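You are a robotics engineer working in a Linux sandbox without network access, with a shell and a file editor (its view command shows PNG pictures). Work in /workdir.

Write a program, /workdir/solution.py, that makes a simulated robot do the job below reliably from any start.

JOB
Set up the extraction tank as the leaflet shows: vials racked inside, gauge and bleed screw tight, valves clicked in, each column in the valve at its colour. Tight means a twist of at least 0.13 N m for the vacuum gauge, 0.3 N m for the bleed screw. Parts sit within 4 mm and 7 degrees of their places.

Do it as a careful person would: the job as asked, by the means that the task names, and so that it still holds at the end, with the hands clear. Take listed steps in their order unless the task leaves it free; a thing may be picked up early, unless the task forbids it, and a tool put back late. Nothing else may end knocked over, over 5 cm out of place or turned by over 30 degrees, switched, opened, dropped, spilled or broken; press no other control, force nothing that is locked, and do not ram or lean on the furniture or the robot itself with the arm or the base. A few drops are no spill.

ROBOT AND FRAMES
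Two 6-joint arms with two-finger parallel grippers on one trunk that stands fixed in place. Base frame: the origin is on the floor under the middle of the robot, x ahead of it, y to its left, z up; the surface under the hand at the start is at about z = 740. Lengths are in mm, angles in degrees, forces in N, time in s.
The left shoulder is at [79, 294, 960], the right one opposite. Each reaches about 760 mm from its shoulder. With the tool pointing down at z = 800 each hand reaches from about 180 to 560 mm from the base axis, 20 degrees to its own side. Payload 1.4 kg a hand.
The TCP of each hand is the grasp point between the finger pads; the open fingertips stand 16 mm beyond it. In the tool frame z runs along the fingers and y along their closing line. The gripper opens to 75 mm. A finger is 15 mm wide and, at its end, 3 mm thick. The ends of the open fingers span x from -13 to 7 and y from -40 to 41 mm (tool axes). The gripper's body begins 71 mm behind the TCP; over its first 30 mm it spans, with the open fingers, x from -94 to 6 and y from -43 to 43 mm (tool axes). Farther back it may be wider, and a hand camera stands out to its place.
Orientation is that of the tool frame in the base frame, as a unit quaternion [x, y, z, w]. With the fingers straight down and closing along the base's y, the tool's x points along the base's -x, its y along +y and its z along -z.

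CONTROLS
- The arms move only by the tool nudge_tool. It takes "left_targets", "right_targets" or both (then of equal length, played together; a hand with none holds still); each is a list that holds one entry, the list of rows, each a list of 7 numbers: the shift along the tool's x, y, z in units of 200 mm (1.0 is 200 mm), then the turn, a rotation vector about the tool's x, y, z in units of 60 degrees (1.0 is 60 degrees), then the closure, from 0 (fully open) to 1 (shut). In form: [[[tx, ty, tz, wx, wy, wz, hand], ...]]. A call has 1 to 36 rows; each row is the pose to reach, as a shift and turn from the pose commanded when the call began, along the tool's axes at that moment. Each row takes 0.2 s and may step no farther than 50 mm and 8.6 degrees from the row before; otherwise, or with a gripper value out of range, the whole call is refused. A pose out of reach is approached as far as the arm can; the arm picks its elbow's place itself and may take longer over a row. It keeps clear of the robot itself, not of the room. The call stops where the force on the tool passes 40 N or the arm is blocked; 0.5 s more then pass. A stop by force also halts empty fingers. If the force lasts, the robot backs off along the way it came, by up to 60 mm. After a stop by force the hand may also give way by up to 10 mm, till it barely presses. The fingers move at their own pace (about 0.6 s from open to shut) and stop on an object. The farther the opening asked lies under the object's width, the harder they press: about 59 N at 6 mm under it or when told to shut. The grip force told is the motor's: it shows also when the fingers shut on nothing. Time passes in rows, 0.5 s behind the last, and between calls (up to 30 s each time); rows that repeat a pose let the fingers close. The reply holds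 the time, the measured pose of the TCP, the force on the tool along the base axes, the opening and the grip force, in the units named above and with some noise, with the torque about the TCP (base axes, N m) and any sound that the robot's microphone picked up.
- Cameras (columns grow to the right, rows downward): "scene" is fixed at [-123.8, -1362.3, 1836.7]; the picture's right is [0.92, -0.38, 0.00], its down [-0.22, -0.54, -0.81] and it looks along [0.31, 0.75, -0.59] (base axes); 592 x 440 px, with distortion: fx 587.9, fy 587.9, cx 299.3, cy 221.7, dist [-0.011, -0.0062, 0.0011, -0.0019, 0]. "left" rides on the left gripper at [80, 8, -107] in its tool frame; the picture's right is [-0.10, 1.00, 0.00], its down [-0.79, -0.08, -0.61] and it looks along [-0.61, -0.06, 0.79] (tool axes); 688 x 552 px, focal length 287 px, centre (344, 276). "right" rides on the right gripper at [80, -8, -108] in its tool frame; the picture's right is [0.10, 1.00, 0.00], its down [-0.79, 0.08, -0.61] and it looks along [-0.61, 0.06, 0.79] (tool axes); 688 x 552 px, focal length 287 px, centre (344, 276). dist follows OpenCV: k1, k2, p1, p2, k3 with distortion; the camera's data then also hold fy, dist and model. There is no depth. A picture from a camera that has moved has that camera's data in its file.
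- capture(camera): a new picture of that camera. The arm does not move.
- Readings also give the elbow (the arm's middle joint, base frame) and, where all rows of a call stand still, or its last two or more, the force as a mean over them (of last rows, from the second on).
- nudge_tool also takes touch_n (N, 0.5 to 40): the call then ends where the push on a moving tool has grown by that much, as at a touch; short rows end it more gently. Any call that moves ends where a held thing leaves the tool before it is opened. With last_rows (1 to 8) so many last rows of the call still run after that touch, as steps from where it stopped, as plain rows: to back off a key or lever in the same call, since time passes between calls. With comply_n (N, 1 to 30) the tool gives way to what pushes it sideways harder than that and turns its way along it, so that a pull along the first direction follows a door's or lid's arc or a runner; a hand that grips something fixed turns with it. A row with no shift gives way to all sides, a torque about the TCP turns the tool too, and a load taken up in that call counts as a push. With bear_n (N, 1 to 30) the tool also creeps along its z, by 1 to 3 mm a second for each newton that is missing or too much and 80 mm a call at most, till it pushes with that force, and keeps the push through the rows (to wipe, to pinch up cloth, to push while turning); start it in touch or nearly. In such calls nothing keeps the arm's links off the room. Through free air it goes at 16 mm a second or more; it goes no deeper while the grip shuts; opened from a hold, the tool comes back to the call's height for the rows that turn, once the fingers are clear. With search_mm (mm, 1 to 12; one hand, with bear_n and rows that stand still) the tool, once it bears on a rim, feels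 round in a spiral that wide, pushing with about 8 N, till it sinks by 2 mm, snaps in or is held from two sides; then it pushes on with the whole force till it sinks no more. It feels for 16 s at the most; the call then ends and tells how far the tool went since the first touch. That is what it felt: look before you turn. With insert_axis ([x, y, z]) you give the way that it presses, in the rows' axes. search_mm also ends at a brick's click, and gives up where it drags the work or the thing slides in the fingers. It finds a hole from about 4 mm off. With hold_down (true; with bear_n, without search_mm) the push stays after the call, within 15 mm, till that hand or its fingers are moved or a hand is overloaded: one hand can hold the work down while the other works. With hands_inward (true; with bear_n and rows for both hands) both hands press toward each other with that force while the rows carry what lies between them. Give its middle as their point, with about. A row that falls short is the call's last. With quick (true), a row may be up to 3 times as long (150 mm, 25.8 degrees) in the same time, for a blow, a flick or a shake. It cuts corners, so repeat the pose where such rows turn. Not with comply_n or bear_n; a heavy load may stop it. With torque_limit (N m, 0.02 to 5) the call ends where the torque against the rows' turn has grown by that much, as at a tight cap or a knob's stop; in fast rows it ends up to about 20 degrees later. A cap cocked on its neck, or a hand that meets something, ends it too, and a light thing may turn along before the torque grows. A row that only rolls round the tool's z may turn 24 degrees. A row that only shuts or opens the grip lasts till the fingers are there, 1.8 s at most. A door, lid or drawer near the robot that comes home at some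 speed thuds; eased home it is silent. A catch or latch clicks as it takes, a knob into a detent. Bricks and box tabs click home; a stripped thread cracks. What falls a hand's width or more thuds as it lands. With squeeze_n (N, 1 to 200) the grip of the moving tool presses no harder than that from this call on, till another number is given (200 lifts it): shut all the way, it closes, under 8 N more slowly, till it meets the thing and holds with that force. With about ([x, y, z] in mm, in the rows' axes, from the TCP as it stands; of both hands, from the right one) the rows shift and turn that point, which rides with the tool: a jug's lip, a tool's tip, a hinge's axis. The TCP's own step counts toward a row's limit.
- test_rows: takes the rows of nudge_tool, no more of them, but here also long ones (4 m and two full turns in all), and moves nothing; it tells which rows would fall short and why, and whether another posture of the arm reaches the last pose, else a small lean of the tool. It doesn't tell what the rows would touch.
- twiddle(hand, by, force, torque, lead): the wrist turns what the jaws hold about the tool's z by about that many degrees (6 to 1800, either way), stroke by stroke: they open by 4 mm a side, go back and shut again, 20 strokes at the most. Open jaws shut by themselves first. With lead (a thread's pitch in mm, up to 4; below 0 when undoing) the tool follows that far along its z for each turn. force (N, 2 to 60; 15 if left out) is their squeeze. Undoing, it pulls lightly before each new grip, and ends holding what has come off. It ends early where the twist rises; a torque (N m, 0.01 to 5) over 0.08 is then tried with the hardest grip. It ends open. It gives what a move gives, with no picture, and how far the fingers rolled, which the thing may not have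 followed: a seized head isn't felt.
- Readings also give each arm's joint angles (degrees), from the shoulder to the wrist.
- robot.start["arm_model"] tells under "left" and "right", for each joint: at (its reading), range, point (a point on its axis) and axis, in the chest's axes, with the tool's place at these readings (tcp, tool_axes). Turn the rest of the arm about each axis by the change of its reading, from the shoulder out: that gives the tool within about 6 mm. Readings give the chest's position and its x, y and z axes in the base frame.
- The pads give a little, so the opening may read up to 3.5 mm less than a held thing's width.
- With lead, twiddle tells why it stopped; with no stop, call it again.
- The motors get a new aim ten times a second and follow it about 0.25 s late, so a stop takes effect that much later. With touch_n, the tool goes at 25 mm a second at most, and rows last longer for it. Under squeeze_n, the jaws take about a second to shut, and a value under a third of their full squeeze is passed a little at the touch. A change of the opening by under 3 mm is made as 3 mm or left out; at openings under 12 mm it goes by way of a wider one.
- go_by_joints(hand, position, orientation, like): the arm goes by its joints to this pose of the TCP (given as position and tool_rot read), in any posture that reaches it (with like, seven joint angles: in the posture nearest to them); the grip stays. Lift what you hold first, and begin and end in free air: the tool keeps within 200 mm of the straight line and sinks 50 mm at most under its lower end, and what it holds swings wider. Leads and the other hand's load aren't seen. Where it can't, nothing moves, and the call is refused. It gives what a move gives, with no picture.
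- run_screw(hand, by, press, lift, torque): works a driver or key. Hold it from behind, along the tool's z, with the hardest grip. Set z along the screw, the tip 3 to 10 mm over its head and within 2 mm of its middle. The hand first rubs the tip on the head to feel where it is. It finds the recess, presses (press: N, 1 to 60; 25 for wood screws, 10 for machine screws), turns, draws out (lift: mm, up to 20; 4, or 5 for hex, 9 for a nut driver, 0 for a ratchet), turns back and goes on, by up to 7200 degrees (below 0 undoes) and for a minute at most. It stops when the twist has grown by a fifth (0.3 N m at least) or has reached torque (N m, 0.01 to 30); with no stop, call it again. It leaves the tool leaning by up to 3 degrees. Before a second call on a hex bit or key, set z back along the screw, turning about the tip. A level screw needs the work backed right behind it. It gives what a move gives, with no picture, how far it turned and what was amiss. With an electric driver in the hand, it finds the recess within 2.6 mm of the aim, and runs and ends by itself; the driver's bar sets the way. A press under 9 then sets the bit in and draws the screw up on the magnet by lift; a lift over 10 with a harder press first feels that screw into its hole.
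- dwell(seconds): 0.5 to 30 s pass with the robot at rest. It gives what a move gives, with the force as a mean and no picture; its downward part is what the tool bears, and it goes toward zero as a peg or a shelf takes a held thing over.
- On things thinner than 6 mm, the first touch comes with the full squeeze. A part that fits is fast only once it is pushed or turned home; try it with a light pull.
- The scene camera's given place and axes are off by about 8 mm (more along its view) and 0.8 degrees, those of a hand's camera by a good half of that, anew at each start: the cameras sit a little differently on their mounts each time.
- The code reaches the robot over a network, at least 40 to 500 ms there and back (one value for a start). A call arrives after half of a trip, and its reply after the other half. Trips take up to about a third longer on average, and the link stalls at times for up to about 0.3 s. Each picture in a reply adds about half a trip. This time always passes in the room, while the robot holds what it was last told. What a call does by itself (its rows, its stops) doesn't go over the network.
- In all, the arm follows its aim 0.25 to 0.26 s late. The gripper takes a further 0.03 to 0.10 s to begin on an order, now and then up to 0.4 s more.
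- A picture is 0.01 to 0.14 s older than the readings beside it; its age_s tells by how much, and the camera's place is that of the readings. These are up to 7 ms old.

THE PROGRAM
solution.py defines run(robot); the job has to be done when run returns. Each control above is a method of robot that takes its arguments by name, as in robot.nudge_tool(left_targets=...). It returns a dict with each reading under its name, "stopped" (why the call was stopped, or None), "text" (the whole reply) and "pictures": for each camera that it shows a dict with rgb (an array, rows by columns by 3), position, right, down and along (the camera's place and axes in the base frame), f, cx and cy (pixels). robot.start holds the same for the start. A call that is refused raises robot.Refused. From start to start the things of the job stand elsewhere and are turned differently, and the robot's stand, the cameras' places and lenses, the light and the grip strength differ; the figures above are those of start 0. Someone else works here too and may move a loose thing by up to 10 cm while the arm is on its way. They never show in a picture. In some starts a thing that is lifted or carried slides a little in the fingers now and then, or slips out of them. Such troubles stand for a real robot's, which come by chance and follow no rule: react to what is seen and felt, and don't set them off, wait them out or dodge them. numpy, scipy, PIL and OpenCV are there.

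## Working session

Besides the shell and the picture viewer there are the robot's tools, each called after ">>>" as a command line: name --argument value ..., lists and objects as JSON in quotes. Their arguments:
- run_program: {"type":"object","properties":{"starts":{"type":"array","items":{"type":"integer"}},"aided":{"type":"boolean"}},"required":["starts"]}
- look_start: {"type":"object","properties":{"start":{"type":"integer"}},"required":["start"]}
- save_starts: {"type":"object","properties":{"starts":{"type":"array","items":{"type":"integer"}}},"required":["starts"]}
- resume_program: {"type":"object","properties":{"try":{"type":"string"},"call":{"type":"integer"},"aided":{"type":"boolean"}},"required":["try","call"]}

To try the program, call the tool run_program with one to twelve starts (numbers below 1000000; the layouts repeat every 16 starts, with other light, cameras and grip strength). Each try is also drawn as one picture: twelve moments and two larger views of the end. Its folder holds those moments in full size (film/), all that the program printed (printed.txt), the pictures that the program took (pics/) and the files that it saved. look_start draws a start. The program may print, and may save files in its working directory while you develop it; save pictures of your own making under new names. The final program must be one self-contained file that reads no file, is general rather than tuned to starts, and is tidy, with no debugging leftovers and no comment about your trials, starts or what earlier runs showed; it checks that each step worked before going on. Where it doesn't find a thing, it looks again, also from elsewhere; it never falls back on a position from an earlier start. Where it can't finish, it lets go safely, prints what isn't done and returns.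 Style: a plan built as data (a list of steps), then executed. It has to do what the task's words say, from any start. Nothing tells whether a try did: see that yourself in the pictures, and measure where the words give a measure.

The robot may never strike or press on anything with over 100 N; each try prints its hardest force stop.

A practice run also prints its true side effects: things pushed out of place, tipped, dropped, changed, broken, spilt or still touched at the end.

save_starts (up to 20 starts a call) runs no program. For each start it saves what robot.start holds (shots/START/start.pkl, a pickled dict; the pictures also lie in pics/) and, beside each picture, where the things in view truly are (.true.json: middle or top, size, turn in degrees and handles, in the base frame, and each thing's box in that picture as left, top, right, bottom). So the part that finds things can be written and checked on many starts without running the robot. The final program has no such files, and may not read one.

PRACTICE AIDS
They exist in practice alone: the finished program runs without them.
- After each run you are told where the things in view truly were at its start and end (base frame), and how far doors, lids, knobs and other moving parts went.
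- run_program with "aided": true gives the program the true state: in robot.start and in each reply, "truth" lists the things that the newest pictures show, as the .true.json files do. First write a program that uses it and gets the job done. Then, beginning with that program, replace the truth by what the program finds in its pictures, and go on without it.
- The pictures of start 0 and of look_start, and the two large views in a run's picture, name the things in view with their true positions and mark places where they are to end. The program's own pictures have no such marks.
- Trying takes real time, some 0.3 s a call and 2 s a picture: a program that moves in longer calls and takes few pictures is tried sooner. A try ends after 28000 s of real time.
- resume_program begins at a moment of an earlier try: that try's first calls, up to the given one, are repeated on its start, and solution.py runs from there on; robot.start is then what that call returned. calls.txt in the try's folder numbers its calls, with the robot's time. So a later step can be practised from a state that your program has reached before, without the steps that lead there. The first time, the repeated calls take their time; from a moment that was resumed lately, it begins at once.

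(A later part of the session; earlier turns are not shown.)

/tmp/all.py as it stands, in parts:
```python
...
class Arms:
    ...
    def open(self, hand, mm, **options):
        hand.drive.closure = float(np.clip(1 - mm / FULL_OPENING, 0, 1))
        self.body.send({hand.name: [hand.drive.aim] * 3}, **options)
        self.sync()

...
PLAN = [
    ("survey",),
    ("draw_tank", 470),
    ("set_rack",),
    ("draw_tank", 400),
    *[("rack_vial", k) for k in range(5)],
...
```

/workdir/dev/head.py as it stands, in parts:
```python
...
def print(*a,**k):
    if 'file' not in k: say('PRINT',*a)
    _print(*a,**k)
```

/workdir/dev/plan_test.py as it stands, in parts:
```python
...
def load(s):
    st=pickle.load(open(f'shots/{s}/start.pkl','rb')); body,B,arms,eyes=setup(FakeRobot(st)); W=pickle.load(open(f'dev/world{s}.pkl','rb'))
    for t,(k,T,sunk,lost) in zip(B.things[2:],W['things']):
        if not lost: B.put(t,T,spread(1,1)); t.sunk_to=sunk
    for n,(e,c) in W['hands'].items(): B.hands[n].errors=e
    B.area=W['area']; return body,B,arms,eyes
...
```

>>> run_program --starts '[0,1,4,5,6,7,10,11,12,13,14,15]'

```text
start 0: the program ran to its end; ended at 1719 s after 1025 calls; force stops 0; side effects: spe valve0 is still touched; picture: runs/010_start0/film.png
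truly, at the start (base frame, mm): vacuum tank middle [592.0, -125.0, 788.0], turned -94.0 degrees; vial rack middle [350.0, -142.0, 775.0], turned -93.0 degrees; tank lid middle [470.0, -125.0, 758.0], turned -93.0 degrees; collection vial middle [338.0, -340.0, 778.0], turned -90.0 degrees; extraction column middle [411.0, 189.0, 775.0], turned -176.0 degrees; collection vial middle [386.0, -340.0, 778.0], turned -90.0 degrees; extraction column middle [299.0, 201.0, 775.0], turned 143.0 degrees; collection vial middle [434.0, -340.0, 778.0], turned -90.0 degrees; extraction column middle [609.0, 93.0, 775.0], turned -32.0 degrees; collection vial middle [482.0, -339.0, 778.0], turned -90.0 degrees; extraction column middle [407.0, 228.0, 775.0], turned 77.0 degrees; collection vial middle [530.0, -339.0, 778.0], turned -90.0 degrees; extraction column middle [392.0, 139.0, 781.0], turned -89.0 degrees; vacuum gauge middle [487.0, -488.0, 756.0], turned -168.0 degrees; bleed screw middle [508.0, -401.0, 753.0], turned 106.0 degrees; flow valve middle [279.0, -4.0, 747.0], turned 172.0 degrees
truly, at the end (base frame, mm): vacuum tank middle [411.0, -126.0, 788.0], turned -90.0 degrees; vial rack middle [410.0, -127.0, 791.0], turned -91.0 degrees; tank lid middle [404.0, -109.0, 854.0], turned -97.0 degrees; collection vial middle [408.0, -196.0, 793.0], turned -1.0 degrees; extraction column middle [411.0, 189.0, 775.0], turned -176.0 degrees; extraction column middle [299.0, 201.0, 775.0], turned 143.0 degrees; collection vial middle [409.0, -128.0, 793.0], turned -46.0 degrees; extraction column middle [609.0, 93.0, 775.0], turned -32.0 degrees; collection vial middle [410.0, -93.0, 793.0], turned -46.0 degrees; extraction column middle [407.0, 228.0, 775.0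], turned 77.0 degrees; collection vial middle [411.0, -59.0, 793.0], turned -59.0 degrees; extraction column middle [392.0, 139.0, 781.0], turned -89.0 degrees; vacuum gauge middle [418.0, 2.0, 879.0], turned -115.0 degrees; bleed screw middle [390.0, -220.0, 883.0], turned 1.0 degrees; flow valve middle [283.0, -445.0, 1042.0], turned -140.0 degrees; flow valve middle [413.0, -42.0, 868.0], turned -156.0 degrees
Trying again, since the left arm was stopped on its way.
Trying again, since the valve doesn't go into the lid.
Trying again, since the left arm was stopped on its way.
Trying again, since the fingers don't get round the valve.
Trying again, since the left arm was stopped on its way.
Trying again, since the fingers don't get round the valve.
FAILED ('click_valve', 3) the valve couldn't be brought to its place
Trying again, since the fingers don't get round the valve.
Trying again, since the fingers don't get round the valve.
Trying again, since the fingers don't get round the valve.
Trying again, since the lid is nowhere to be seen.
FAILED ('click_valve', 4) there is no clear way for the right hand
 0))))
                                                        ~~~~~~~~~~^^^^^^^^^^^^^^^^^^^^^^^^^^^^^^^^^^^^^^^^^^^^^^^
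  File "solution.py", line 1240, in route
    raise Trouble("there is no clear way for the %s hand" % self.hand.name)
<run_path>.Trouble: there is no clear way for the right hand

clock 1719 pics 162 cpu 174

start 1: the program ran to its end; ended at 1476 s after 809 calls; force stops 1, the hardest at 40 N; side effects: spe valve0 is still touched; picture: runs/010_start1/film.png
truly, at the start (base frame, mm): vacuum tank middle [617.0, -206.0, 788.0], turned -91.0 degrees; vial rack middle [351.0, -259.0, 775.0], turned -91.0 degrees; tank lid middle [473.0, -241.0, 758.0], turned -91.0 degrees; collection vial middle [456.0, -426.0, 778.0], turned -89.0 degrees; extraction column middle [521.0, 105.0, 775.0], turned -29.0 degrees; collection vial middle [504.0, -424.0, 778.0], turned -89.0 degrees; extraction column middle [331.0, 112.0, 775.0], turned 133.0 degrees; collection vial middle [552.0, -423.0, 778.0], turned -89.0 degrees; extraction column middle [690.0, -13.0, 775.0], turned -163.0 degrees; collection vial middle [600.0, -422.0, 778.0], turned -89.0 degrees; extraction column middle [417.0, 42.0, 781.0], turned -90.0 degrees; collection vial middle [648.0, -421.0, 778.0], turned -89.0 degrees; extraction column middle [562.0, 112.0, 775.0], turned 23.0 degrees; vacuum gauge middle [397.0, -492.0, 756.0], turned -100.0 degrees; bleed screw middle [475.0, -519.0, 753.0], turned 163.0 degrees; flow valve middle [344.0, 1.0, 747.0], turned -170.0 degrees
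truly, at the end (base frame, mm): vacuum tank middle [418.0, -244.0, 788.0], turned -89.0 degrees; vial rack middle [418.0, -243.0, 791.0], turned -88.0 degrees; tank lid middle [283.0, -438.0, 1035.0], turned -118.0 degrees; collection vial middle [415.0, -175.0, 793.0], turned 2.0 degrees; collection vial middle [417.0, -209.0, 793.0], turned -57.0 degrees; collection vial middle [418.0, -243.0, 793.0], turned -74.0 degrees; extraction column middle [690.0, -13.0, 775.0], turned -163.0 degrees; collection vial middle [419.0, -277.0, 793.0], turned -74.0 degrees; collection vial middle [421.0, -311.0, 793.0], turned -84.0 degrees; vacuum gauge middle [336.0, -339.0, 1061.0], turned -19.0 degrees; bleed screw middle [233.0, -538.0, 1063.0], turned 9.0 degrees; flow valve middle [284.0, -438.0, 1050.0], turned 138.0 degrees; flow valve middle [487.0, -47.0, 747.0], turned 90.0 degrees; flow valve middle [315.0, -378.0, 1050.0], turned -61.0 degrees; flow valve middle [300.0, -408.0, 1050.0], turned -148.0 degrees; valve stand middle [500.0, -11.0, 748.0], turned -93.0 degrees
Trying again, since the rack doesn't go into the tank.
Trying again, since the left arm was stopped on its way.
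Trying again, since the lid is nowhere to be seen.
FAILED ('click_valve', 2) there is no clear way for the right hand
 0))))
                                                        ~~~~~~~~~~^^^^^^^^^^^^^^^^^^^^^^^^^^^^^^^^^^^^^^^^^^^^^^^
  File "solution.py", line 1240, in route
    raise Trouble("there is no clear way for the %s hand" % self.hand.name)
<run_path>.Trouble: there is no clear way for the right hand

clock 1476 pics 139 cpu 128

start 4: the program ran to its end; ended at 1801 s after 946 calls; force stops 3, the hardest at 42 N; side effects: spe column green is still touched; picture: runs/010_start4/film.png
truly, at the start (base frame, mm): vacuum tank middle [501.0, -217.0, 788.0], turned -92.0 degrees; vial rack middle [269.0, -230.0, 775.0], turned -79.0 degrees; tank lid middle [392.0, -220.0, 758.0], turned -90.0 degrees; collection vial middle [269.0, -412.0, 778.0], turned -90.0 degrees; extraction column middle [444.0, 127.0, 775.0], turned 11.0 degrees; collection vial middle [317.0, -412.0, 778.0], turned -90.0 degrees; extraction column middle [242.0, 107.0, 775.0], turned 107.0 degrees; collection vial middle [365.0, -412.0, 778.0], turned -90.0 degrees; extraction column middle [537.0, 115.0, 775.0], turned 146.0 degrees; collection vial middle [413.0, -412.0, 778.0], turned -90.0 degrees; extraction column middle [373.0, 126.0, 775.0], turned 168.0 degrees; collection vial middle [461.0, -412.0, 778.0], turned -90.0 degrees; extraction column middle [365.0, 42.0, 781.0], turned -90.0 degrees; vacuum gauge middle [422.0, -575.0, 756.0], turned -5.0 degrees; bleed screw middle [520.0, -520.0, 753.0], turned 134.0 degrees; flow valve middle [220.0, -25.0, 747.0], turned 43.0 degrees
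truly, at the end (base frame, mm): vacuum tank middle [417.0, -229.0, 788.0], turned -89.0 degrees; vial rack middle [419.0, -227.0, 791.0], turned -89.0 degrees; tank lid middle [417.0, -230.0, 848.0], turned -89.0 degrees; collection vial middle [420.0, -296.0, 793.0], turned -44.0 degrees; extraction column middle [416.0, -162.0, 903.0], turned -18.0 degrees; collection vial middle [420.0, -261.0, 793.0], turned -77.0 degrees; extraction column middle [417.0, -196.0, 903.0], turned 31.0 degrees; collection vial middle [419.0, -227.0, 793.0], turned -60.0 degrees; extraction column middle [319.0, 43.0, 831.0], turned 120.0 degrees; collection vial middle [419.0, -193.0, 793.0], turned -62.0 degrees; extraction column middle [373.0, 126.0, 775.0], turned 168.0 degrees; collection vial middle [418.0, -160.0, 793.0], turned 12.0 degrees; extraction column middle [365.0, 43.0, 781.0], turned -90.0 degrees; vacuum gauge middle [415.0, -118.0, 873.0], turned 55.0 degrees; bleed screw middle [419.0, -342.0, 878.0], turned 5.0 degrees; flow valve middle [418.0, -264.0, 862.0], turned 171.0 degrees
Trying again, since the valve doesn't go into the lid.
Trying again, since the valve doesn't go into the lid.
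FAILED ('click_valve', 2) there is no clear way for the right hand
Trying again, since the fingers have missed the valve.
FAILED ('click_valve', 4) no hand can bring the valve to its place
Trying again, since the green column doesn't go into the lid.
FAILED ('set_column', 2) the green column doesn't go into the strip
y", line 1871, in carry
    stance = self.stance(hand, thing, Grip(inverse(thing.local), hand.opening, 0), seat)
  File "solution.py", line 1784, in stance
    raise Trouble("there is no room for the hand at the %s" % thing.name)
<run_path>.Trouble: there is no room for the hand at the green column

clock 1800 pics 149 cpu 171

start 5: the program ran to its end; ended at 1057 s after 537 calls; force stops 0; side effects: spe lid on the floor; spe gauge on the floor; spe valve0 on the floor; spe valve1 is still touched; picture: runs/010_start5/film.png
truly, at the start (base frame, mm): vacuum tank middle [655.0, -172.0, 788.0], turned -91.0 degrees; vial rack middle [358.0, -193.0, 775.0], turned -87.0 degrees; tank lid middle [487.0, -180.0, 758.0], turned -94.0 degrees; collection vial middle [344.0, -358.0, 778.0], turned -101.0 degrees; extraction column middle [493.0, 150.0, 775.0], turned 148.0 degrees; collection vial middle [391.0, -367.0, 778.0], turned -101.0 degrees; extraction column middle [379.0, 85.0, 781.0], turned -91.0 degrees; collection vial middle [439.0, -377.0, 778.0], turned -101.0 degrees; extraction column middle [553.0, 133.0, 775.0], turned 76.0 degrees; collection vial middle [486.0, -386.0, 778.0], turned -101.0 degrees; extraction column middle [423.0, 164.0, 775.0], turned 9.0 degrees; collection vial middle [533.0, -395.0, 778.0], turned -101.0 degrees; extraction column middle [475.0, 82.0, 781.0], turned -91.0 degrees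; vacuum gauge middle [467.0, -568.0, 756.0], turned -80.0 degrees; bleed screw middle [608.0, -506.0, 753.0], turned -117.0 degrees; flow valve middle [324.0, 54.0, 747.0], turned 7.0 degrees
truly, at the end (base frame, mm): vacuum tank middle [422.0, -190.0, 788.0], turned -90.0 degrees; vial rack middle [424.0, -188.0, 791.0], turned -90.0 degrees; collection vial middle [424.0, -256.0, 793.0], turned -86.0 degrees; collection vial middle [423.0, -222.0, 793.0], turned -87.0 degrees; collection vial middle [424.0, -188.0, 793.0], turned -74.0 degrees; extraction column middle [553.0, 133.0, 775.0], turned 76.0 degrees; collection vial middle [424.0, -154.0, 793.0], turned -56.0 degrees; collection vial middle [424.0, -120.0, 793.0], turned -56.0 degrees; extraction column middle [475.0, 82.0, 781.0], turned -91.0 degrees; flow valve middle [267.0, -441.0, 1045.0], turned 115.0 degrees; flow valve middle [520.0, -21.0, 747.0], turned -7.0 degrees; flow valve middle [693.0, 31.0, 747.0], turned -78.0 degrees; valve stand middle [465.0, 20.0, 748.0], turned -90.0 degrees; column stand middle [475.0, 82.0, 748.0], turned -91.0 degrees; vial stand middle [437.0, -376.0, 752.0], turned -101.0 degrees; leaflet middle [833.0, -67.0, 873.0], turned -89.0 degrees
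Trying again, since the left arm was stopped on its way.
Trying again, since the lid is nowhere to be seen.
FAILED ('click_valve', 1) there is no clear way for the right hand
 0))))
                                                        ~~~~~~~~~~^^^^^^^^^^^^^^^^^^^^^^^^^^^^^^^^^^^^^^^^^^^^^^^
  File "solution.py", line 1240, in route
    raise Trouble("there is no clear way for the %s hand" % self.hand.name)
<run_path>.Trouble: there is no clear way for the right hand

clock 1057 pics 112 cpu 109

start 6: the program ran to its end; ended at 968 s after 458 calls; force stops 0; side effects: spe valve3 is still touched; picture: runs/010_start6/film.png
truly, at the start (base frame, mm): vacuum tank middle [587.0, -130.0, 788.0], turned -96.0 degrees; vial rack middle [329.0, -152.0, 775.0], turned -86.0 degrees; tank lid middle [433.0, -144.0, 758.0], turned -95.0 degrees; collection vial middle [319.0, -312.0, 778.0], turned -90.0 degrees; extraction column middle [563.0, 183.0, 775.0], turned 27.0 degrees; collection vial middle [367.0, -312.0, 778.0], turned -90.0 degrees; extraction column middle [319.0, 142.0, 781.0], turned -90.0 degrees; collection vial middle [415.0, -312.0, 778.0], turned -90.0 degrees; extraction column middle [588.0, 234.0, 775.0], turned 41.0 degrees; collection vial middle [463.0, -312.0, 778.0], turned -90.0 degrees; extraction column middle [352.0, 192.0, 748.0], turned 18.0 degrees; collection vial middle [511.0, -312.0, 778.0], turned -90.0 degrees; extraction column middle [415.0, 142.0, 781.0], turned -90.0 degrees; vacuum gauge middle [470.0, -481.0, 756.0], turned -48.0 degrees; bleed screw middle [482.0, -401.0, 753.0], turned 59.0 degrees; flow valve middle [300.0, 24.0, 747.0], turned 85.0 degrees
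truly, at the end (base frame, mm): vacuum tank middle [411.0, -142.0, 788.0], turned -90.0 degrees; vial rack middle [413.0, -144.0, 791.0], turned -90.0 degrees; tank lid middle [293.0, -454.0, 1028.0], turned -123.0 degrees; collection vial middle [412.0, -212.0, 793.0], turned -14.0 degrees; extraction column middle [563.0, 183.0, 775.0], turned 27.0 degrees; collection vial middle [412.0, -177.0, 793.0], turned -90.0 degrees; extraction column middle [319.0, 142.0, 781.0], turned -90.0 degrees; collection vial middle [412.0, -144.0, 793.0], turned -75.0 degrees; extraction column middle [588.0, 234.0, 775.0], turned 41.0 degrees; collection vial middle [412.0, -110.0, 793.0], turned -45.0 degrees; extraction column middle [352.0, 192.0, 748.0], turned 18.0 degrees; collection vial middle [413.0, -76.0, 793.0], turned -30.0 degrees; extraction column middle [415.0, 142.0, 781.0], turned -90.0 degrees; vacuum gauge middle [350.0, -357.0, 1055.0], turned -77.0 degrees; bleed screw middle [226.0, -543.0, 1058.0], turned -67.0 degrees; flow valve middle [309.0, -424.0, 1042.0], turned 132.0 degrees
Trying again, since the lid is nowhere to be seen.
FAILED ('click_valve', 2) there is no clear way for the right hand
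 0))))
                                                        ~~~~~~~~~~^^^^^^^^^^^^^^^^^^^^^^^^^^^^^^^^^^^^^^^^^^^^^^^
  File "solution.py", line 1240, in route
    raise Trouble("there is no clear way for the %s hand" % self.hand.name)
<run_path>.Trouble: there is no clear way for the right hand

clock 968 pics 111 cpu 105

start 7: the program ran to its end; ended at 2496 s after 1526 calls; force stops 0; side effects: spe column green is still touched; picture: runs/010_start7/film.png
truly, at the start (base frame, mm): vacuum tank middle [622.0, -61.0, 788.0], turned -91.0 degrees; vial rack middle [375.0, -116.0, 775.0], turned -88.0 degrees; tank lid middle [489.0, -85.0, 758.0], turned -100.0 degrees; collection vial middle [450.0, -263.0, 778.0], turned -92.0 degrees; extraction column middle [513.0, 192.0, 781.0], turned -90.0 degrees; collection vial middle [497.0, -264.0, 778.0], turned -92.0 degrees; extraction column middle [337.0, 252.0, 775.0], turned -48.0 degrees; collection vial middle [545.0, -266.0, 778.0], turned -92.0 degrees; extraction column middle [616.0, 288.0, 775.0], turned 72.0 degrees; collection vial middle [593.0, -267.0, 778.0], turned -92.0 degrees; extraction column middle [411.0, 275.0, 775.0], turned -56.0 degrees; collection vial middle [641.0, -268.0, 778.0], turned -92.0 degrees; extraction column middle [573.0, 256.0, 775.0], turned 139.0 degrees; vacuum gauge middle [466.0, -421.0, 756.0], turned -117.0 degrees; bleed screw middle [610.0, -325.0, 753.0], turned -122.0 degrees; flow valve middle [317.0, 160.0, 747.0], turned 16.0 degrees
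truly, at the end (base frame, mm): vacuum tank middle [416.0, -63.0, 788.0], turned -90.0 degrees; vial rack middle [416.0, -63.0, 791.0], turned -89.0 degrees; tank lid middle [407.0, -72.0, 854.0], turned -93.0 degrees; collection vial middle [415.0, 5.0, 793.0], turned -8.0 degrees; extraction column middle [410.0, -4.0, 909.0], turned -105.0 degrees; collection vial middle [415.0, -29.0, 793.0], turned -49.0 degrees; extraction column middle [542.0, -13.0, 749.0], turned -81.0 degrees; collection vial middle [416.0, -63.0, 793.0], turned -66.0 degrees; extraction column middle [420.0, 189.0, 804.0], turned 45.0 degrees; collection vial middle [416.0, -96.0, 793.0], turned -89.0 degrees; extraction column middle [411.0, 275.0, 775.0], turned -56.0 degrees; extraction column middle [573.0, 256.0, 775.0], turned 139.0 degrees; vacuum gauge middle [412.0, 40.0, 883.0], turned 88.0 degrees; bleed screw middle [401.0, -184.0, 884.0], turned 73.0 degrees; flow valve middle [405.0, -106.0, 868.0], turned -16.0 degrees; flow valve middle [410.0, -4.0, 868.0], turned -175.0 degrees
Trying again, since the vial doesn't go into the rack.
Trying again, since the fingers don't get round the vial.
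Trying again, since the vial doesn't go into the rack.
Trying again, since the left arm was stopped on its way.
Trying again, since the left arm was stopped on its way.
Trying again, since the right hand can't reach that far.
FAILED ('click_valve', 2) there is no clear way for the right hand
FAILED ('click_valve', 4) no hand can bring the valve to its place
FAILED ('set_column', 1) no hand can bring the yellow column to its place
Trying again, since the fingers don't get round the green column.
Trying again, since the green column doesn't go into the lid.
Trying again, since the fingers don't get round the green column.
Trying again, since the green column doesn't go into the lid.
Trying again, since the green column doesn't go into the lid.
Trying again, since the green column doesn't go into the lid.
FAILED ('set_column', 2) the left hand can't reach that far
clock 2496 pics 257 cpu 266

start 10: the program ran to its end; ended at 3605 s after 1647 calls; force stops 0; side effects: spe column red on the floor; spe column yellow on the floor; picture: runs/010_start10/film.png
truly, at the start (base frame, mm): vacuum tank middle [608.0, -79.0, 788.0], turned -91.0 degrees; vial rack middle [313.0, -115.0, 775.0], turned -89.0 degrees; tank lid middle [482.0, -98.0, 758.0], turned -93.0 degrees; collection vial middle [449.0, -367.0, 778.0], turned -80.0 degrees; extraction column middle [519.0, 229.0, 781.0], turned -84.0 degrees; collection vial middle [496.0, -358.0, 778.0], turned -80.0 degrees; extraction column middle [371.0, 273.0, 748.0], turned -168.0 degrees; collection vial middle [543.0, -349.0, 778.0], turned -80.0 degrees; extraction column middle [634.0, 204.0, 775.0], turned 139.0 degrees; collection vial middle [591.0, -341.0, 778.0], turned -80.0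 degrees; extraction column middle [320.0, 75.0, 775.0], turned 64.0 degrees; collection vial middle [638.0, -332.0, 778.0], turned -80.0 degrees; extraction column middle [467.0, 285.0, 748.0], turned 4.0 degrees; vacuum gauge middle [321.0, -337.0, 756.0], turned -78.0 degrees; bleed screw middle [507.0, -446.0, 753.0], turned 167.0 degrees; flow valve middle [306.0, 218.0, 747.0], turned 152.0 degrees
truly, at the end (base frame, mm): vacuum tank middle [405.0, -87.0, 788.0], turned -89.0 degrees; vial rack middle [407.0, -85.0, 791.0], turned -89.0 degrees; tank lid middle [283.0, -153.0, 758.0], turned -75.0 degrees; collection vial middle [408.0, -154.0, 793.0], turned 0.0 degrees; collection vial middle [407.0, -119.0, 793.0], turned -36.0 degrees; collection vial middle [407.0, -85.0, 793.0], turned -36.0 degrees; extraction column middle [283.0, -152.0, 814.0], turned 81.0 degrees; collection vial middle [406.0, -51.0, 793.0], turned -64.0 degrees; extraction column middle [292.0, -185.0, 792.0], turned -132.0 degrees; collection vial middle [406.0, -17.0, 793.0], turned -70.0 degrees; extraction column middle [301.0, -218.0, 792.0], turned -64.0 degrees; vacuum gauge middle [254.0, -44.0, 785.0], turned -151.0 degrees; bleed screw middle [312.0, -261.0, 789.0], turned 78.0 degrees; flow valve middle [265.0, -87.0, 773.0], turned -165.0 degrees; flow valve middle [274.0, -120.0, 773.0], turned -136.0 degrees; flow valve middle [283.0, -152.0, 773.0], turned -165.0 degrees
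Trying again, since there is no clear way for the right hand.
Trying again, since the valve doesn't go into the lid.
Trying again, since the valve doesn't go into the lid.
Trying again, since the right hand can't reach that far.
FAILED ('click_valve', 3) there is no clear way for the right hand
Trying again, since the red column is nowhere to be seen.
Trying again, since the fingers don't get round the red column.
FAILED ('set_column', 0) no hand can bring the red column to its place
Trying again, since the right arm was stopped on its way.
Trying again, since the yellow column is nowhere to be seen.
Trying again, since the yellow column is nowhere to be seen.
FAILED ('set_column', 1) the yellow column is nowhere to be seen
Trying again, since the fingers have missed the green column.
Trying again, since the blue column doesn't go into the lid.
clock 3605 pics 410 cpu 655

start 11: the program ran to its end; ended at 1349 s after 669 calls; force stops 0; side effects: spe bleed on the floor; picture: runs/010_start11/film.png
truly, at the start (base frame, mm): vacuum tank middle [627.0, -111.0, 788.0], turned -88.0 degrees; vial rack middle [351.0, -109.0, 775.0], turned -88.0 degrees; tank lid middle [479.0, -124.0, 758.0], turned -95.0 degrees; collection vial middle [392.0, -307.0, 778.0], turned -87.0 degrees; extraction column middle [639.0, 190.0, 775.0], turned 35.0 degrees; collection vial middle [440.0, -305.0, 778.0], turned -87.0 degrees; extraction column middle [348.0, 190.0, 775.0], turned -159.0 degrees; collection vial middle [488.0, -302.0, 778.0], turned -87.0 degrees; extraction column middle [689.0, 149.0, 775.0], turned 116.0 degrees; collection vial middle [536.0, -299.0, 778.0], turned -87.0 degrees; extraction column middle [394.0, 180.0, 775.0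], turned 133.0 degrees; collection vial middle [584.0, -297.0, 778.0], turned -87.0 degrees; extraction column middle [480.0, 198.0, 775.0], turned 117.0 degrees; vacuum gauge middle [449.0, -432.0, 756.0], turned -62.0 degrees; bleed screw middle [556.0, -398.0, 753.0], turned -118.0 degrees; flow valve middle [343.0, 41.0, 747.0], turned -14.0 degrees
truly, at the end (base frame, mm): vacuum tank middle [415.0, -131.0, 788.0], turned -89.0 degrees; vial rack middle [414.0, -132.0, 791.0], turned -89.0 degrees; tank lid middle [414.0, -130.0, 848.0], turned -89.0 degrees; collection vial middle [415.0, -200.0, 793.0], turned -44.0 degrees; extraction column middle [639.0, 190.0, 775.0], turned 35.0 degrees; collection vial middle [414.0, -166.0, 793.0], turned -75.0 degrees; extraction column middle [348.0, 190.0, 775.0], turned -159.0 degrees; collection vial middle [414.0, -132.0, 793.0], turned -58.0 degrees; extraction column middle [689.0, 149.0, 775.0], turned 116.0 degrees; collection vial middle [413.0, -98.0, 793.0], turned -56.0 degrees; extraction column middle [394.0, 180.0, 775.0], turned 133.0 degrees; collection vial middle [413.0, -64.0, 793.0], turned -2.0 degrees; extraction column middle [480.0, 198.0, 775.0], turned 117.0 degrees; vacuum gauge middle [412.0, -18.0, 873.0], turned -15.0 degrees; flow valve middle [413.0, -96.0, 862.0], turned -151.0 degrees; flow valve middle [413.0, -62.0, 862.0], turned -134.0 degrees
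Trying again, since the screw is nowhere to be seen.
FAILED ('screw_on', 'screw', 111.6, 0.45) the screw is nowhere to be seen
Trying again, since the valve doesn't go into the lid.
FAILED ('click_valve', 2) no hand can bring the valve to its place
FAILED ('click_valve', 3) no hand can bring the valve to its place
FAILED ('click_valve', 4) no hand can bring the valve to its place
clock 1349 pics 144 cpu 181

start 12: the program ran to its end; ended at 1272 s after 705 calls; force stops 0; side effects: spe column yellow is still touched; picture: runs/010_start12/film.png
truly, at the start (base frame, mm): vacuum tank middle [578.0, -113.0, 788.0], turned -101.0 degrees; vial rack middle [309.0, -111.0, 775.0], turned -91.0 degrees; tank lid middle [434.0, -149.0, 758.0], turned -86.0 degrees; collection vial middle [324.0, -333.0, 778.0], turned -90.0 degrees; extraction column middle [488.0, 127.0, 781.0], turned -93.0 degrees; collection vial middle [372.0, -333.0, 778.0], turned -90.0 degrees; extraction column middle [400.0, 210.0, 775.0], turned 13.0 degrees; collection vial middle [420.0, -333.0, 778.0], turned -90.0 degrees; extraction column middle [614.0, 67.0, 775.0], turned -155.0 degrees; collection vial middle [468.0, -333.0, 778.0], turned -90.0 degrees; extraction column middle [392.0, 132.0, 781.0], turned -93.0 degrees; collection vial middle [516.0, -333.0, 778.0], turned -90.0 degrees; extraction column middle [495.0, 222.0, 775.0], turned 36.0 degrees; vacuum gauge middle [372.0, -463.0, 756.0], turned 173.0 degrees; bleed screw middle [472.0, -399.0, 753.0], turned -170.0 degrees; flow valve middle [321.0, 43.0, 747.0], turned 73.0 degrees
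truly, at the end (base frame, mm): vacuum tank middle [413.0, -138.0, 788.0], turned -90.0 degrees; vial rack middle [413.0, -138.0, 791.0], turned -90.0 degrees; tank lid middle [414.0, -142.0, 851.0], turned -90.0 degrees; collection vial middle [412.0, -206.0, 793.0], turned -17.0 degrees; extraction column middle [414.0, -73.0, 905.0], turned -136.0 degrees; collection vial middle [413.0, -172.0, 793.0], turned -76.0 degrees; extraction column middle [415.0, -111.0, 988.0], turned 24.0 degrees; collection vial middle [413.0, -138.0, 793.0], turned -60.0 degrees; extraction column middle [614.0, 67.0, 775.0], turned -155.0 degrees; extraction column middle [391.0, 131.0, 781.0], turned -93.0 degrees; vacuum gauge middle [414.0, -29.0, 877.0], turned -2.0 degrees; bleed screw middle [414.0, -253.0, 884.0], turned 143.0 degrees; flow valve middle [415.0, -107.0, 871.0], turned -100.0 degrees; flow valve middle [414.0, -176.0, 866.0], turned -175.0 degrees; flow valve middle [414.0, -74.0, 864.0], turned 164.0 degrees; flow valve middle [414.0, -142.0, 866.0], turned -164.0 degrees
Trying again, since the fingers don't get round the valve.
Trying again, since the left arm was stopped on its way.
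Trying again, since the left arm was stopped on its way.
Trying again, since the right hand can't reach that far.
FAILED ('set_column', 1) there is no room for the hand at the yellow column
", line 1871, in carry
    stance = self.stance(hand, thing, Grip(inverse(thing.local), hand.opening, 0), seat)
  File "solution.py", line 1784, in stance
    raise Trouble("there is no room for the hand at the %s" % thing.name)
<run_path>.Trouble: there is no room for the hand at the yellow column

clock 1272 pics 124 cpu 182

start 13: the program ran to its end; ended at 1919 s after 939 calls; force stops 4, the hardest at 46 N; side effects: spe column yellow on the floor; spe column blue on the floor; mf ring1 was pushed out of place; mf funnel1 was pushed out of place; picture: runs/010_start13/film.png
truly, at the start (base frame, mm): vacuum tank middle [482.0, -157.0, 788.0], turned -94.0 degrees; vial rack middle [221.0, -184.0, 775.0], turned -84.0 degrees; tank lid middle [322.0, -158.0, 758.0], turned -90.0 degrees; collection vial middle [256.0, -363.0, 778.0], turned -89.0 degrees; extraction column middle [363.0, 92.0, 781.0], turned -90.0 degrees; collection vial middle [304.0, -362.0, 778.0], turned -89.0 degrees; extraction column middle [196.0, 138.0, 775.0], turned -106.0 degrees; collection vial middle [352.0, -361.0, 778.0], turned -89.0 degrees; extraction column middle [477.0, 99.0, 775.0], turned 122.0 degrees; collection vial middle [400.0, -360.0, 778.0], turned -89.0 degrees; extraction column middle [297.0, 157.0, 775.0], turned -11.0 degrees; collection vial middle [448.0, -359.0, 778.0], turned -89.0 degrees; extraction column middle [426.0, 178.0, 775.0], turned -169.0 degrees; vacuum gauge middle [282.0, -487.0, 756.0], turned 175.0 degrees; bleed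 screw middle [493.0, -453.0, 753.0], turned -94.0 degrees; flow valve middle [231.0, 51.0, 747.0], turned -173.0 degrees
truly, at the end (base frame, mm): vacuum tank middle [396.0, -117.0, 788.0], turned -82.0 degrees; vial rack middle [396.0, -119.0, 791.0], turned -82.0 degrees; tank lid middle [344.0, 212.0, 767.0], turned -89.0 degrees; collection vial middle [406.0, -186.0, 793.0], turned -66.0 degrees; extraction column middle [407.0, 68.0, 765.0], turned 10.0 degrees; collection vial middle [401.0, -152.0, 793.0], turned -83.0 degrees; collection vial middle [396.0, -119.0, 793.0], turned -67.0 degrees; extraction column middle [477.0, 99.0, 775.0], turned 122.0 degrees; collection vial middle [392.0, -85.0, 793.0], turned -37.0 degrees; collection vial middle [387.0, -51.0, 793.0], turned -52.0 degrees; extraction column middle [426.0, 178.0, 775.0], turned -169.0 degrees; vacuum gauge middle [342.0, 325.0, 789.0], turned -136.0 degrees; bleed screw middle [345.0, 102.0, 804.0], turned 3.0 degrees; flow valve middle [446.0, 43.0, 747.0], turned -2.0 degrees; flow valve middle [343.0, 246.0, 779.0], turned -43.0 degrees; flow valve middle [344.0, 213.0, 782.0], turned -105.0 degrees
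FAILED ('screw_on', 'gauge', -111.6, 0.25) the fingers don't get round the gauge
Trying again, since the screw doesn't go into the lid.
Trying again, since the right arm was stopped on its way.
FAILED ('click_valve', 4) no hand can bring the valve to its place
Trying again, since the fingers don't get round the red column.
Trying again, since the fingers don't get round the red column.
Trying again, since the right arm was stopped on its way.
Trying again, since the fingers don't get round the red column.
Trying again, since the fingers don't get round the red column.
Trying again, since the fingers don't get round the red column.
FAILED ('set_column', 0) the red column couldn't be brought to its place
Trying again, since the fingers don't get round the yellow column.
Trying again, since the fingers don't get round the yellow column.
Trying again, since the fingers don't get round the yellow column.
Trying again, since the fingers don't get round the yellow column.
FAILED ('set_column', 1) the yellow column couldn't be brought to its place
clock 1919 pics 209 cpu 380

start 14: the program ran to its end; ended at 1714 s after 932 calls; force stops 0; side effects: spe bleed on the floor; picture: runs/010_start14/film.png
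truly, at the start (base frame, mm): vacuum tank middle [650.0, -166.0, 788.0], turned -95.0 degrees; vial rack middle [397.0, -181.0, 775.0], turned -95.0 degrees; tank lid middle [492.0, -170.0, 758.0], turned -90.0 degrees; collection vial middle [343.0, -364.0, 778.0], turned -91.0 degrees; extraction column middle [525.0, 116.0, 775.0], turned -67.0 degrees; collection vial middle [391.0, -365.0, 778.0], turned -91.0 degrees; extraction column middle [368.0, 171.0, 775.0], turned 118.0 degrees; collection vial middle [439.0, -366.0, 778.0], turned -91.0 degrees; extraction column middle [597.0, 144.0, 775.0], turned -114.0 degrees; collection vial middle [487.0, -367.0, 778.0], turned -91.0 degrees; extraction column middle [473.0, 163.0, 775.0], turned 57.0 degrees; collection vial middle [535.0, -369.0, 778.0], turned -91.0 degrees; extraction column middle [465.0, 92.0, 781.0], turned -90.0 degrees; vacuum gauge middle [417.0, -476.0, 756.0], turned 10.0 degrees; bleed screw middle [502.0, -452.0, 753.0], turned -169.0 degrees; flow valve middle [345.0, 39.0, 747.0], turned 85.0 degrees
truly, at the end (base frame, mm): vacuum tank middle [406.0, -191.0, 788.0], turned -90.0 degrees; vial rack middle [408.0, -189.0, 791.0], turned -90.0 degrees; tank lid middle [406.0, -194.0, 851.0], turned -90.0 degrees; collection vial middle [408.0, -257.0, 793.0], turned -17.0 degrees; extraction column middle [406.0, -124.0, 905.0], turned -95.0 degrees; collection vial middle [408.0, -223.0, 793.0], turned -78.0 degrees; extraction column middle [406.0, -159.0, 906.0], turned 162.0 degrees; collection vial middle [407.0, -189.0, 793.0], turned -62.0 degrees; extraction column middle [406.0, -192.0, 906.0], turned -96.0 degrees; collection vial middle [407.0, -156.0, 793.0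], turned -47.0 degrees; extraction column middle [405.0, -227.0, 907.0], turned 90.0 degrees; collection vial middle [407.0, -121.0, 793.0], turned -62.0 degrees; extraction column middle [404.0, -262.0, 908.0], turned -91.0 degrees; vacuum gauge middle [406.0, -81.0, 877.0], turned 178.0 degrees; flow valve middle [406.0, -194.0, 865.0], turned 166.0 degrees; flow valve middle [405.0, -228.0, 866.0], turned 163.0 degrees
Trying again, since the rack has slipped out.
Trying again, since there is no room for the hand at the rack.
Trying again, since the rack has slipped out.
Trying again, since the screw is nowhere to be seen.
FAILED ('screw_on', 'screw', 111.6, 0.45) the screw is nowhere to be seen
Trying again, since the left arm was stopped on its way.
Trying again, since there is no clear way for the right hand.
Trying again, since the left arm was stopped on its way.
clock 1714 pics 208 cpu 195

start 15: the program ran to its end; ended at 1307 s after 723 calls; force stops 0; side effects: spe column purple is still touched; picture: runs/010_start15/film.png
truly, at the start (base frame, mm): vacuum tank middle [617.0, -74.0, 788.0], turned -92.0 degrees; vial rack middle [357.0, -67.0, 775.0], turned -90.0 degrees; tank lid middle [494.0, -91.0, 758.0], turned 96.0 degrees; collection vial middle [362.0, -283.0, 778.0], turned -84.0 degrees; extraction column middle [622.0, 235.0, 775.0], turned -155.0 degrees; collection vial middle [410.0, -278.0, 778.0], turned -84.0 degrees; extraction column middle [356.0, 255.0, 775.0], turned -30.0 degrees; collection vial middle [457.0, -273.0, 778.0], turned -84.0 degrees; extraction column middle [530.0, 145.0, 760.0], turned -21.0 degrees; collection vial middle [505.0, -268.0, 778.0], turned -84.0 degrees; extraction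 column middle [541.0, 248.0, 775.0], turned -79.0 degrees; collection vial middle [553.0, -262.0, 778.0], turned -84.0 degrees; extraction column middle [465.0, 192.0, 781.0], turned -90.0 degrees; vacuum gauge middle [354.0, -352.0, 756.0], turned -74.0 degrees; bleed screw middle [461.0, -398.0, 753.0], turned -82.0 degrees; flow valve middle [385.0, 153.0, 747.0], turned 147.0 degrees
truly, at the end (base frame, mm): vacuum tank middle [424.0, -80.0, 788.0], turned -90.0 degrees; vial rack middle [422.0, -80.0, 791.0], turned -90.0 degrees; tank lid middle [425.0, -79.0, 848.0], turned 90.0 degrees; extraction column middle [622.0, 235.0, 775.0], turned -155.0 degrees; extraction column middle [356.0, 255.0, 775.0], turned -30.0 degrees; extraction column middle [532.0, 147.0, 759.0], turned -17.0 degrees; extraction column middle [541.0, 248.0, 775.0], turned -79.0 degrees; collection vial middle [422.0, -148.0, 793.0], turned -75.0 degrees; extraction column middle [421.0, -8.0, 941.0], turned -135.0 degrees; vacuum gauge middle [361.0, -335.0, 758.0], turned -2.0 degrees; bleed screw middle [425.0, 33.0, 871.0], turned 79.0 degrees; flow valve middle [425.0, -79.0, 863.0], turned 179.0 degrees; flow valve middle [424.0, -112.0, 868.0], turned 164.0 degrees; flow valve middle [425.0, -11.0, 862.0], turned -121.0 degrees; flow valve middle [425.0, -45.0, 862.0], turned -121.0 degrees; flow valve middle [633.0, 103.0, 747.0], turned -3.0 degrees
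Trying again, since the right arm was stopped on its way.
FAILED ('screw_on', 'gauge', -111.6, 0.25) the gauge is nowhere to be seen
Trying again, since the valve has slipped out.
FAILED ('click_valve', 3) no hand can bring the valve to its place
FAILED ('click_valve', 4) no hand can bring the valve to its place
Trying again, since the purple column doesn't go into the lid.
FAILED ('hard_column', 0) there is no room for the hand at the purple column
clock 1307 pics 136 cpu 179
```

```bash
cd /workdir && for s in 5 7 10 11 12; do cp runs/010_start$s/survey.pkl dev/world$s.pkl; done
awk '/STEP \(.click_valve., 0/,0' runs/010_start5/log.txt | cut -c1-200 | head -70
```

```text
 396   745 STEP ('click_valve', 0)
 396   745  plan valve [323.5  56.8 745.6] axis [-1.  -0.1 -0. ] left a-60 w14 [ 4.9  0.  26. ] cost 9.0  3.2s
 398   760 PRINT Trying again, since the left arm was stopped on its way.
 398   760  plan valve [323.5  56.8 745.6] axis [-1.  -0.1 -0. ] left a65 w14 [-3.2  0.  29.2] cost 11.9  3.1s
 400   770   look l 
 402   773   straddle (308 52 755 y-152 p-25) err [ 0.7 -0.4  1.3] open 22
 403   775   grasp 12.9/14.4 50N
 405   776   look l val0.90 shift [-0.5 -0.3 -0.1] 0.9deg
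 408   788   look l via0.19 via0.17 via0.13 via0.16 via0.15 val0.98 val0.26 shift [0.2 0.  0.4] 0.1deg
 408   788   carry (413 -120 900 y-0 p64) open 12.9 [ 1.9  1.3 23.9] lean 0.4
 410   792    lower [-0.3 -0.4 15.4] -> [ 2.7 -2.1  9.8] F [-0.2  0.7  3. ]
 411   793     push 10 [ 1.3 -1.4  2.6] F [ 0.3 -0.7  8.9] lean 1.4
 412   795      <nudge_tool> stopped in row 4 (left hand): the arm was blocked; the commanded pose is now the measured one heard: snap | stops so far: 1 | stopped in row 4 (left hand): the arm was blo
 412   795     push 18 [ 3.5 -0.6  0.8] F [-0.7  0.1  0.4] lean 2.1
 413   796      <nudge_tool>  stops so far: 1
 413   796     push 0 [ 3.5 -0.6  0.8] F [ 0.1 -0.9  0.7] lean 2.1
 413   796   peck True [0.6 3.5 0.8] lean 2.1
 414   797      <nudge_tool>  stops so far: 1
 415   799      <nudge_tool>  stops so far: 1
 416   800      <nudge_tool>  stops so far: 1
 417   800   look l pur0.58 via0.15 via0.14 via0.12 via0.12
 417   800  brought valve [0.3 1.5 0.4] lean 0.8
 417   800 STEP ('click_valve', 1)
 417   800  plan valve [371.4 -26.6 745.6] axis [ 0.7  0.8 -0. ] left a90 w14 [-4.5  0.  27.5] cost 7.2  4.7s
 418   814      <nudge_tool>  stops so far: 1
 419   815      <nudge_tool>  stops so far: 1
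 420   815   look l lid0.53
 421   817      <nudge_tool>  stops so far: 1
 422   818      <nudge_tool>  stops so far: 1
 423   818      <nudge_tool>  stops so far: 1
 424   820      <nudge_tool>  stops so far: 1
 425   821      <nudge_tool>  stops so far: 1
 426   822      <nudge_tool>  stops so far: 1
 426   822   straddle (378 -18 756 y49 p-2) err [-0.8 -0.1 -1. ] open 23
 427   823      <nudge_tool>  stops so far: 1
 427   823   grasp 12.9/14.4 50N
 428   825      <nudge_tool>  stops so far: 1
 429   825   look l val0.88 shift [-0.1  0.  -0.1] 1.0deg
 430   834      <nudge_tool>  stops so far: 1
 431   836      <nudge_tool>  stops so far: 1
 432   836   look l val0.84 shift [-0.1 -0.  -0.5] 1.7deg
 432   836   carry (410 -149 894 y-16 p88) open 12.9 [-1.2 -4.3 21.6] lean 2.8
 433   838      <nudge_tool>  stops so far: 1
 434   839      <nudge_tool>  stops so far: 1
 435   841      <nudge_tool>  stops so far: 1
 435   841    lower [-0.3 -0.4 14.5] -> [ 0.9 -0.3  8.5] F [-3.6  3.9  4.6]
 436   842      <nudge_tool>  stops so far: 1
 436   842     push 10 [0.3 1.1 2. ] F [-1.7  0.6 10.1] lean 0.7
 437   844      <nudge_tool> stopped in row 4 (left hand): the arm was blocked; the commanded pose is now the measured one stops so far: 2 | stopped in row 4 (left hand): the arm was blocked; the comm
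 437   844     push 18 [-0.7  1.7  3.8] F [-1.4  0.6  1.4] lean 1.9
 438   845      <nudge_tool>  stops so far: 2
 438   845     push 0 [-0.6  1.6  4. ] F [-0.9  1.6  1.3] lean 1.9
 438   845   peck False [-1.6 -0.6  4.1] lean 1.9
 439   846      <nudge_tool>  stops so far: 2
 440   846   look l via0.54 via0.42 via0.58 via0.53 via0.21 val0.70 shift [-0.1 -0.   1. ] 1.5deg
 441   848      <nudge_tool>  stops so far: 2
 442   850      <nudge_tool>  stops so far: 2
 443   852      <nudge_tool>  stops so far: 2
 444   853      <nudge_tool>  stops so far: 2
 445   855      <nudge_tool>  stops so far: 2
 445   855    lower [-1.2  0.2 18.4] -> [ 0.6 -0.2  7.5] F [-2.5  2.8  2.9]
 446   857      <nudge_tool>  stops so far: 2
 446   857     push 10 [-0.1  0.5  1. ] F [-1.2  0.3 10.3] lean 0.9
 447   859      <nudge_tool> stopped in row 4 (left hand): the arm was blocked; the commanded pose is now the measured one stops so far: 3 | stopped in row 4 (left hand): the arm was blocked; the comm
 447   859     push 18 [-1.4  0.8  2.6] F [ 0.9 -0.5  1. ] lean 2.2
 448   860      <nudge_tool>  stops so far: 3
 448   860     push 0 [-1.3  0.5  2.9] F [-1.8  1.6  1.7] lean 2.3
 448   860   peck False [-0.5 -1.3  2.9] lean 2.3
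 449   861      <nudge_tool>  stops so far: 3
 450   861   look l tan0.40 via0.52 via0.45 via0.57 via0.58 via0.21 val0.67 shift [-0.1 -0.   0.6] 1.1deg
```

```bash
cd /workdir && cat > dev/lg.sh <<'E'
#!/bin/bash
# lg.sh run first last : the log between two calls, without noise
awk -v a=$2 -v b=$3 '$1>=a && $1<=b' /workdir/runs/$1/log.txt | grep -v '<nudge_tool>  stops so far: [0-9]*$' | sed -E 's/ (via|str|tra)[0-9.]+//g; s/stopped in row ([0-9]+) \([a-z]+ hand\): the arm was blocked; the commanded pose is now the measured one/BLOCKED r\1/g; s/\| stops so far.*//; s/stops so far.*//; s/  +/ /g; s/\[ /[/g; s/^ *([0-9]+) [0-9]+/\1/' | cut -c1-${4:-150}
E
chmod +x dev/lg.sh; dev/lg.sh 010_start5 450 540; cat dev/calls.py; python dev/calls.py 010_start5 395 399
```

```text
450 look l tan0.40 val0.67 shift [-0.1 -0. 0.6] 1.1deg
456 lower [0. -0.6 16.8] -> [1.6 -1. 7.3] F [-4.1 4.6 3.9]
457 push 10 [0.5 0.4 1. ] F [-0.9 -0.1 10. ] lean 0.9
458 <nudge_tool> BLOCKED r4 
458 push 18 [-0.4 1.4 2.3] F [1.7 -1.1 0.9] lean 2.4
459 push 0 [-0.5 1. 2.3] F [-1.2 2.7 0.8] lean 2.3
459 peck True [-1. -0.5 2.3] lean 2.3
463 look l tan0.47
463 plan valve [424.8 -153.3 867.7] axis [-0. 0. 1.] right a15 w14 [0. 0. 25.5] cost 0.7 0.6s
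467 look r 
469 straddle (419 -152 882 y15 p15) err [-0.2 0.3 0.9] open 28
470 grasp 13.6/14.4 50N
472 look r lid0.16 gau0.06 scr0.30 val0.21 val0.75 shift [-1.3 0.3 0.3] 3.2deg
474 look r lid0.36 gau0.15 val0.28 val0.69 shift [-0.1 0.2 0. ] 0.5deg
474 relocate lid
492 <nudge_tool> heard: thud, thud, thud, thud 
531 PRINT Trying again, since the lid is nowhere to be seen.
534 look r scr0.11 val0.81 shift [0. -0. 0.] 0.1deg
534 FAILED there is no clear way for the right hand
534 PRINT FAILED ('click_valve', 1) there is no clear way for the right hand
537 look r scr0.08 val0.78 shift [-0.1 -0. -0. ] 0.2deg
537 Traceback (most recent call last):
537 PRINT 0))))
537 PRINT clock 1057 pics 112 cpu 109
"""calls.py run a b: told poses, lags and forces of some calls"""
from rep import *
np.set_printoptions(precision=1,suppress=True,linewidth=190)
run,a,b=sys.argv[1],int(sys.argv[2]),int(sys.argv[3])
start,calls=pickle.load(open(f'runs/{run}/calls.pkl','rb'))
for i in range(a,b):
    n,k,r=calls[i][:3]
    if n=='capture' or isinstance(r,str): print(i+1,n); continue
    for h in('left','right'):
        if h+'_targets' in k:
            rows=np.array(k[h+'_targets'][0]); print(i+1,h[0],len(rows),'d',rows[-1,:3]*200,'p',np.array(r[h+'_position']),'q',np.array(r[h+'_joint angles'])[JOINTS],'F',np.array(r[h+'_contact_force']),'o',r[h+'_opening'],r['stopped'] or '')
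396 r 6 d [-15.1  -2.5 -55.6] p [ 421.3 -301.5  940. ] q [  0.   22.7  85.2  77.6 104.9 104.8] F [ 0.4  0.5 -0.9] o 39.9 
397 r 17 d [-179.5 -116.    -7.3] p [ 269.2 -439.4 1003. ] q [-33.4  -3.7 102.1  71.9  89.8  -2.6] F [ 2.4 -1.   1.1] o 39.9 
398 l 33 d [ 187.8 -355.2  179.3] p [307.3  43.9 810. ] q [ 51.2  19.2 125.   16.2 112.7  52.6] F [0.6 1.4 1.2] o 29.0 
399 l 34 d [10.8  5.9 14.3] p [304.6  50.6 788.9] q [ 63.5  33.1 117.6  30.6 113.9 -90.7] F [-0.5  1.4  0.2] o 22.8 
```

```bash
cd /workdir && export OPENBLAS_NUM_THREADS=1 && cat > /tmp/t.py <<'E'
import pickle,glob,re,numpy as np
np.set_printoptions(precision=0,suppress=True,linewidth=190)
for d in sorted(glob.glob('runs/010_*')):
    start,calls=pickle.load(open(d+'/calls.pkl','rb'))
    for i,(n,k,r) in enumerate(calls):
        if n!='capture' and not isinstance(r,str) and 'reach' in r['text']:
            l=[l for l in r['text'].split('\n') if 'reach' in l][0]; h=l.split()[0].strip(':_')[:5].strip('_')
            h='left' if 'left_targets' in k else 'right'
            print(d[-7:],i+1,len(k[h+'_targets'][0]),l[:210],np.array(r[h+'_joint angles'])[[0,1,3,4,5,6]])
E
python /tmp/t.py | head -24; python - <<'E'
import pickle
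s=pickle.load(open('/workdir/shots/0/start.pkl','rb')); print(s['arm_model']['left']['range'])
E
```

```text
_start0 649 5 left hand out of reach, approached as far as the arm can: row 4 (row 4: the arm would meet the robot's body; short by 6.0 mm and 1.0 degrees) [ 69.  51. 107. -74. 143.  -0.]
_start0 659 5 left hand out of reach, approached as far as the arm can: row 2 (row 2: the arm would meet the robot's body; short by 5.0 mm and 1.0 degrees) [ 69.  51. 108. -74. 143.  -1.]
_start0 669 5 left hand out of reach, approached as far as the arm can: row 3 (row 3: the arm would meet the robot's body; short by 9.0 mm and 2.0 degrees) [ 69.  50. 108. -74. 143.  -1.]
_start0 679 5 left hand out of reach, approached as far as the arm can: row 4 (row 4: the arm would meet the robot's body; short by 8.0 mm and 2.0 degrees) [ 69.  49. 109. -69. 147.   1.]
_start0 685 22 left hand out of reach, approached as far as the arm can: row 15 (row 15: the arm can't take that pose from this posture; short by 14.0 mm and 4.0 degrees) [ 57.  62.  18.  78. 105.  -1.]
_start0 741 4 left hand out of reach, approached as far as the arm can: row 1 (row 1: the arm would meet the robot's body; short by 12.0 mm and 2.0 degrees) [ 69.  47. 107. -62. 144.   4.]
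_start0 753 4 left hand out of reach, approached as far as the arm can: row 1 (row 1: the arm would meet the robot's body; short by 4.0 mm and 1.0 degrees) [ 69.  46. 107. -62. 144.   3.]
_start0 765 4 left hand out of reach, approached as far as the arm can: row 2 (row 2: the arm would meet the robot's body; short by 20.0 mm and 4.0 degrees) [ 69.  47. 107. -62. 145.   5.]
_start0 777 4 left hand out of reach, approached as far as the arm can: row 2 (row 2: the arm would meet the robot's body; short by 24.0 mm and 5.0 degrees) [ 69.  46. 108. -62. 143.   3.]
_start0 788 4 left hand out of reach, approached as far as the arm can: row 1 (row 1: the arm would meet the robot's body; short by 5.0 mm and 1.0 degrees) [ 69.  46. 108. -61. 144.   6.]
_start0 814 5 left hand out of reach, approached as far as the arm can: row 4 (row 4: the arm would meet the robot's body; short by 10.0 mm and 2.0 degrees) [ 69.  50. 108. -73. 145.   1.]
_start0 823 5 left hand out of reach, approached as far as the arm can: row 1 (row 1: the arm would meet the robot's body; short by 3.0 mm and 1.0 degrees) [ 69.  49. 109. -72. 144.   0.]
_start0 830 5 left hand out of reach, approached as far as the arm can: row 1 (row 1: the arm would meet the robot's body; short by 7.0 mm and 1.0 degrees) [ 69.  49. 109. -72. 144.   1.]
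_start0 836 5 left hand out of reach, approached as far as the arm can: row 1 (row 1: the arm would meet the robot's body; short by 7.0 mm and 1.0 degrees) [ 69.  49. 108. -72. 144.   0.]
_start0 842 5 left hand out of reach, approached as far as the arm can: row 2 (row 2: the arm would meet the robot's body; short by 20.0 mm and 4.0 degrees) [ 69.  49. 109. -72. 144.   1.]
_start0 847 4 left hand out of reach, approached as far as the arm can: row 4 (row 4: the arm would meet the robot's body; short by 3.0 mm and 0.0 degrees) [ 69.  48. 109. -70. 144.   1.]
_start0 848 5 left hand out of reach, approached as far as the arm can: row 1 (row 1: the arm would meet the robot's body; short by 20.0 mm and 4.0 degrees) [ 69.  48. 109. -70. 144.   1.]
_start0 858 5 left hand out of reach, approached as far as the arm can: row 1 (row 1: the arm would meet the robot's body; short by 9.0 mm and 2.0 degrees) [ 69.  49. 109. -72. 144.   0.]
_start0 862 24 left hand out of reach, approached as far as the arm can: row 18 (row 18: joint 4 at its end (1 is at the shoulder); short by 29.0 mm and 6.0 degrees) [ 55.  57.  25.  80. 102.  -2.]
_start0 885 36 left hand out of reach, approached as far as the arm can: row 13 (row 13: joint 4 at its end (1 is at the shoulder); short by 25.0 mm and 4.0 degrees) [ 48.  54.  39.  83.  95. -22.]
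_start1 710 4 left hand out of reach, approached as far as the arm can: row 1 (row 1: the arm would meet the robot's body; short by 29.0 mm and 5.0 degrees) [ 71.  63.  78. -55. 148.   2.]
_start1 717 15 left hand out of reach, approached as far as the arm can: row 8 (row 8: joint 4 at its end (1 is at the shoulder); short by 6.0 mm and 1.0 degrees) [ -8.  -7.  77.  87. 119.   7.]
start10 530 4 right hand out of reach, approached as far as the arm can: row 2 (row 2: the arm would meet the robot's body; short by 17.0 mm and 4.0 degrees) [ 52.  32. 154. -87. 140.   4.]
start10 543 4 right hand out of reach, approached as far as the arm can: row 3 (row 3: the arm would meet the robot's body; short by 19.0 mm and 4.0 degrees) [ 51.  29. 154. -87. 138.   5.]
[[-148.0, 173.0], [-88.0, 118.0], [0.0, 0.0], [2.0, 175.0], [-88.0, 88.0], [2.0, 178.0], [-118.0, 118.0]]
```

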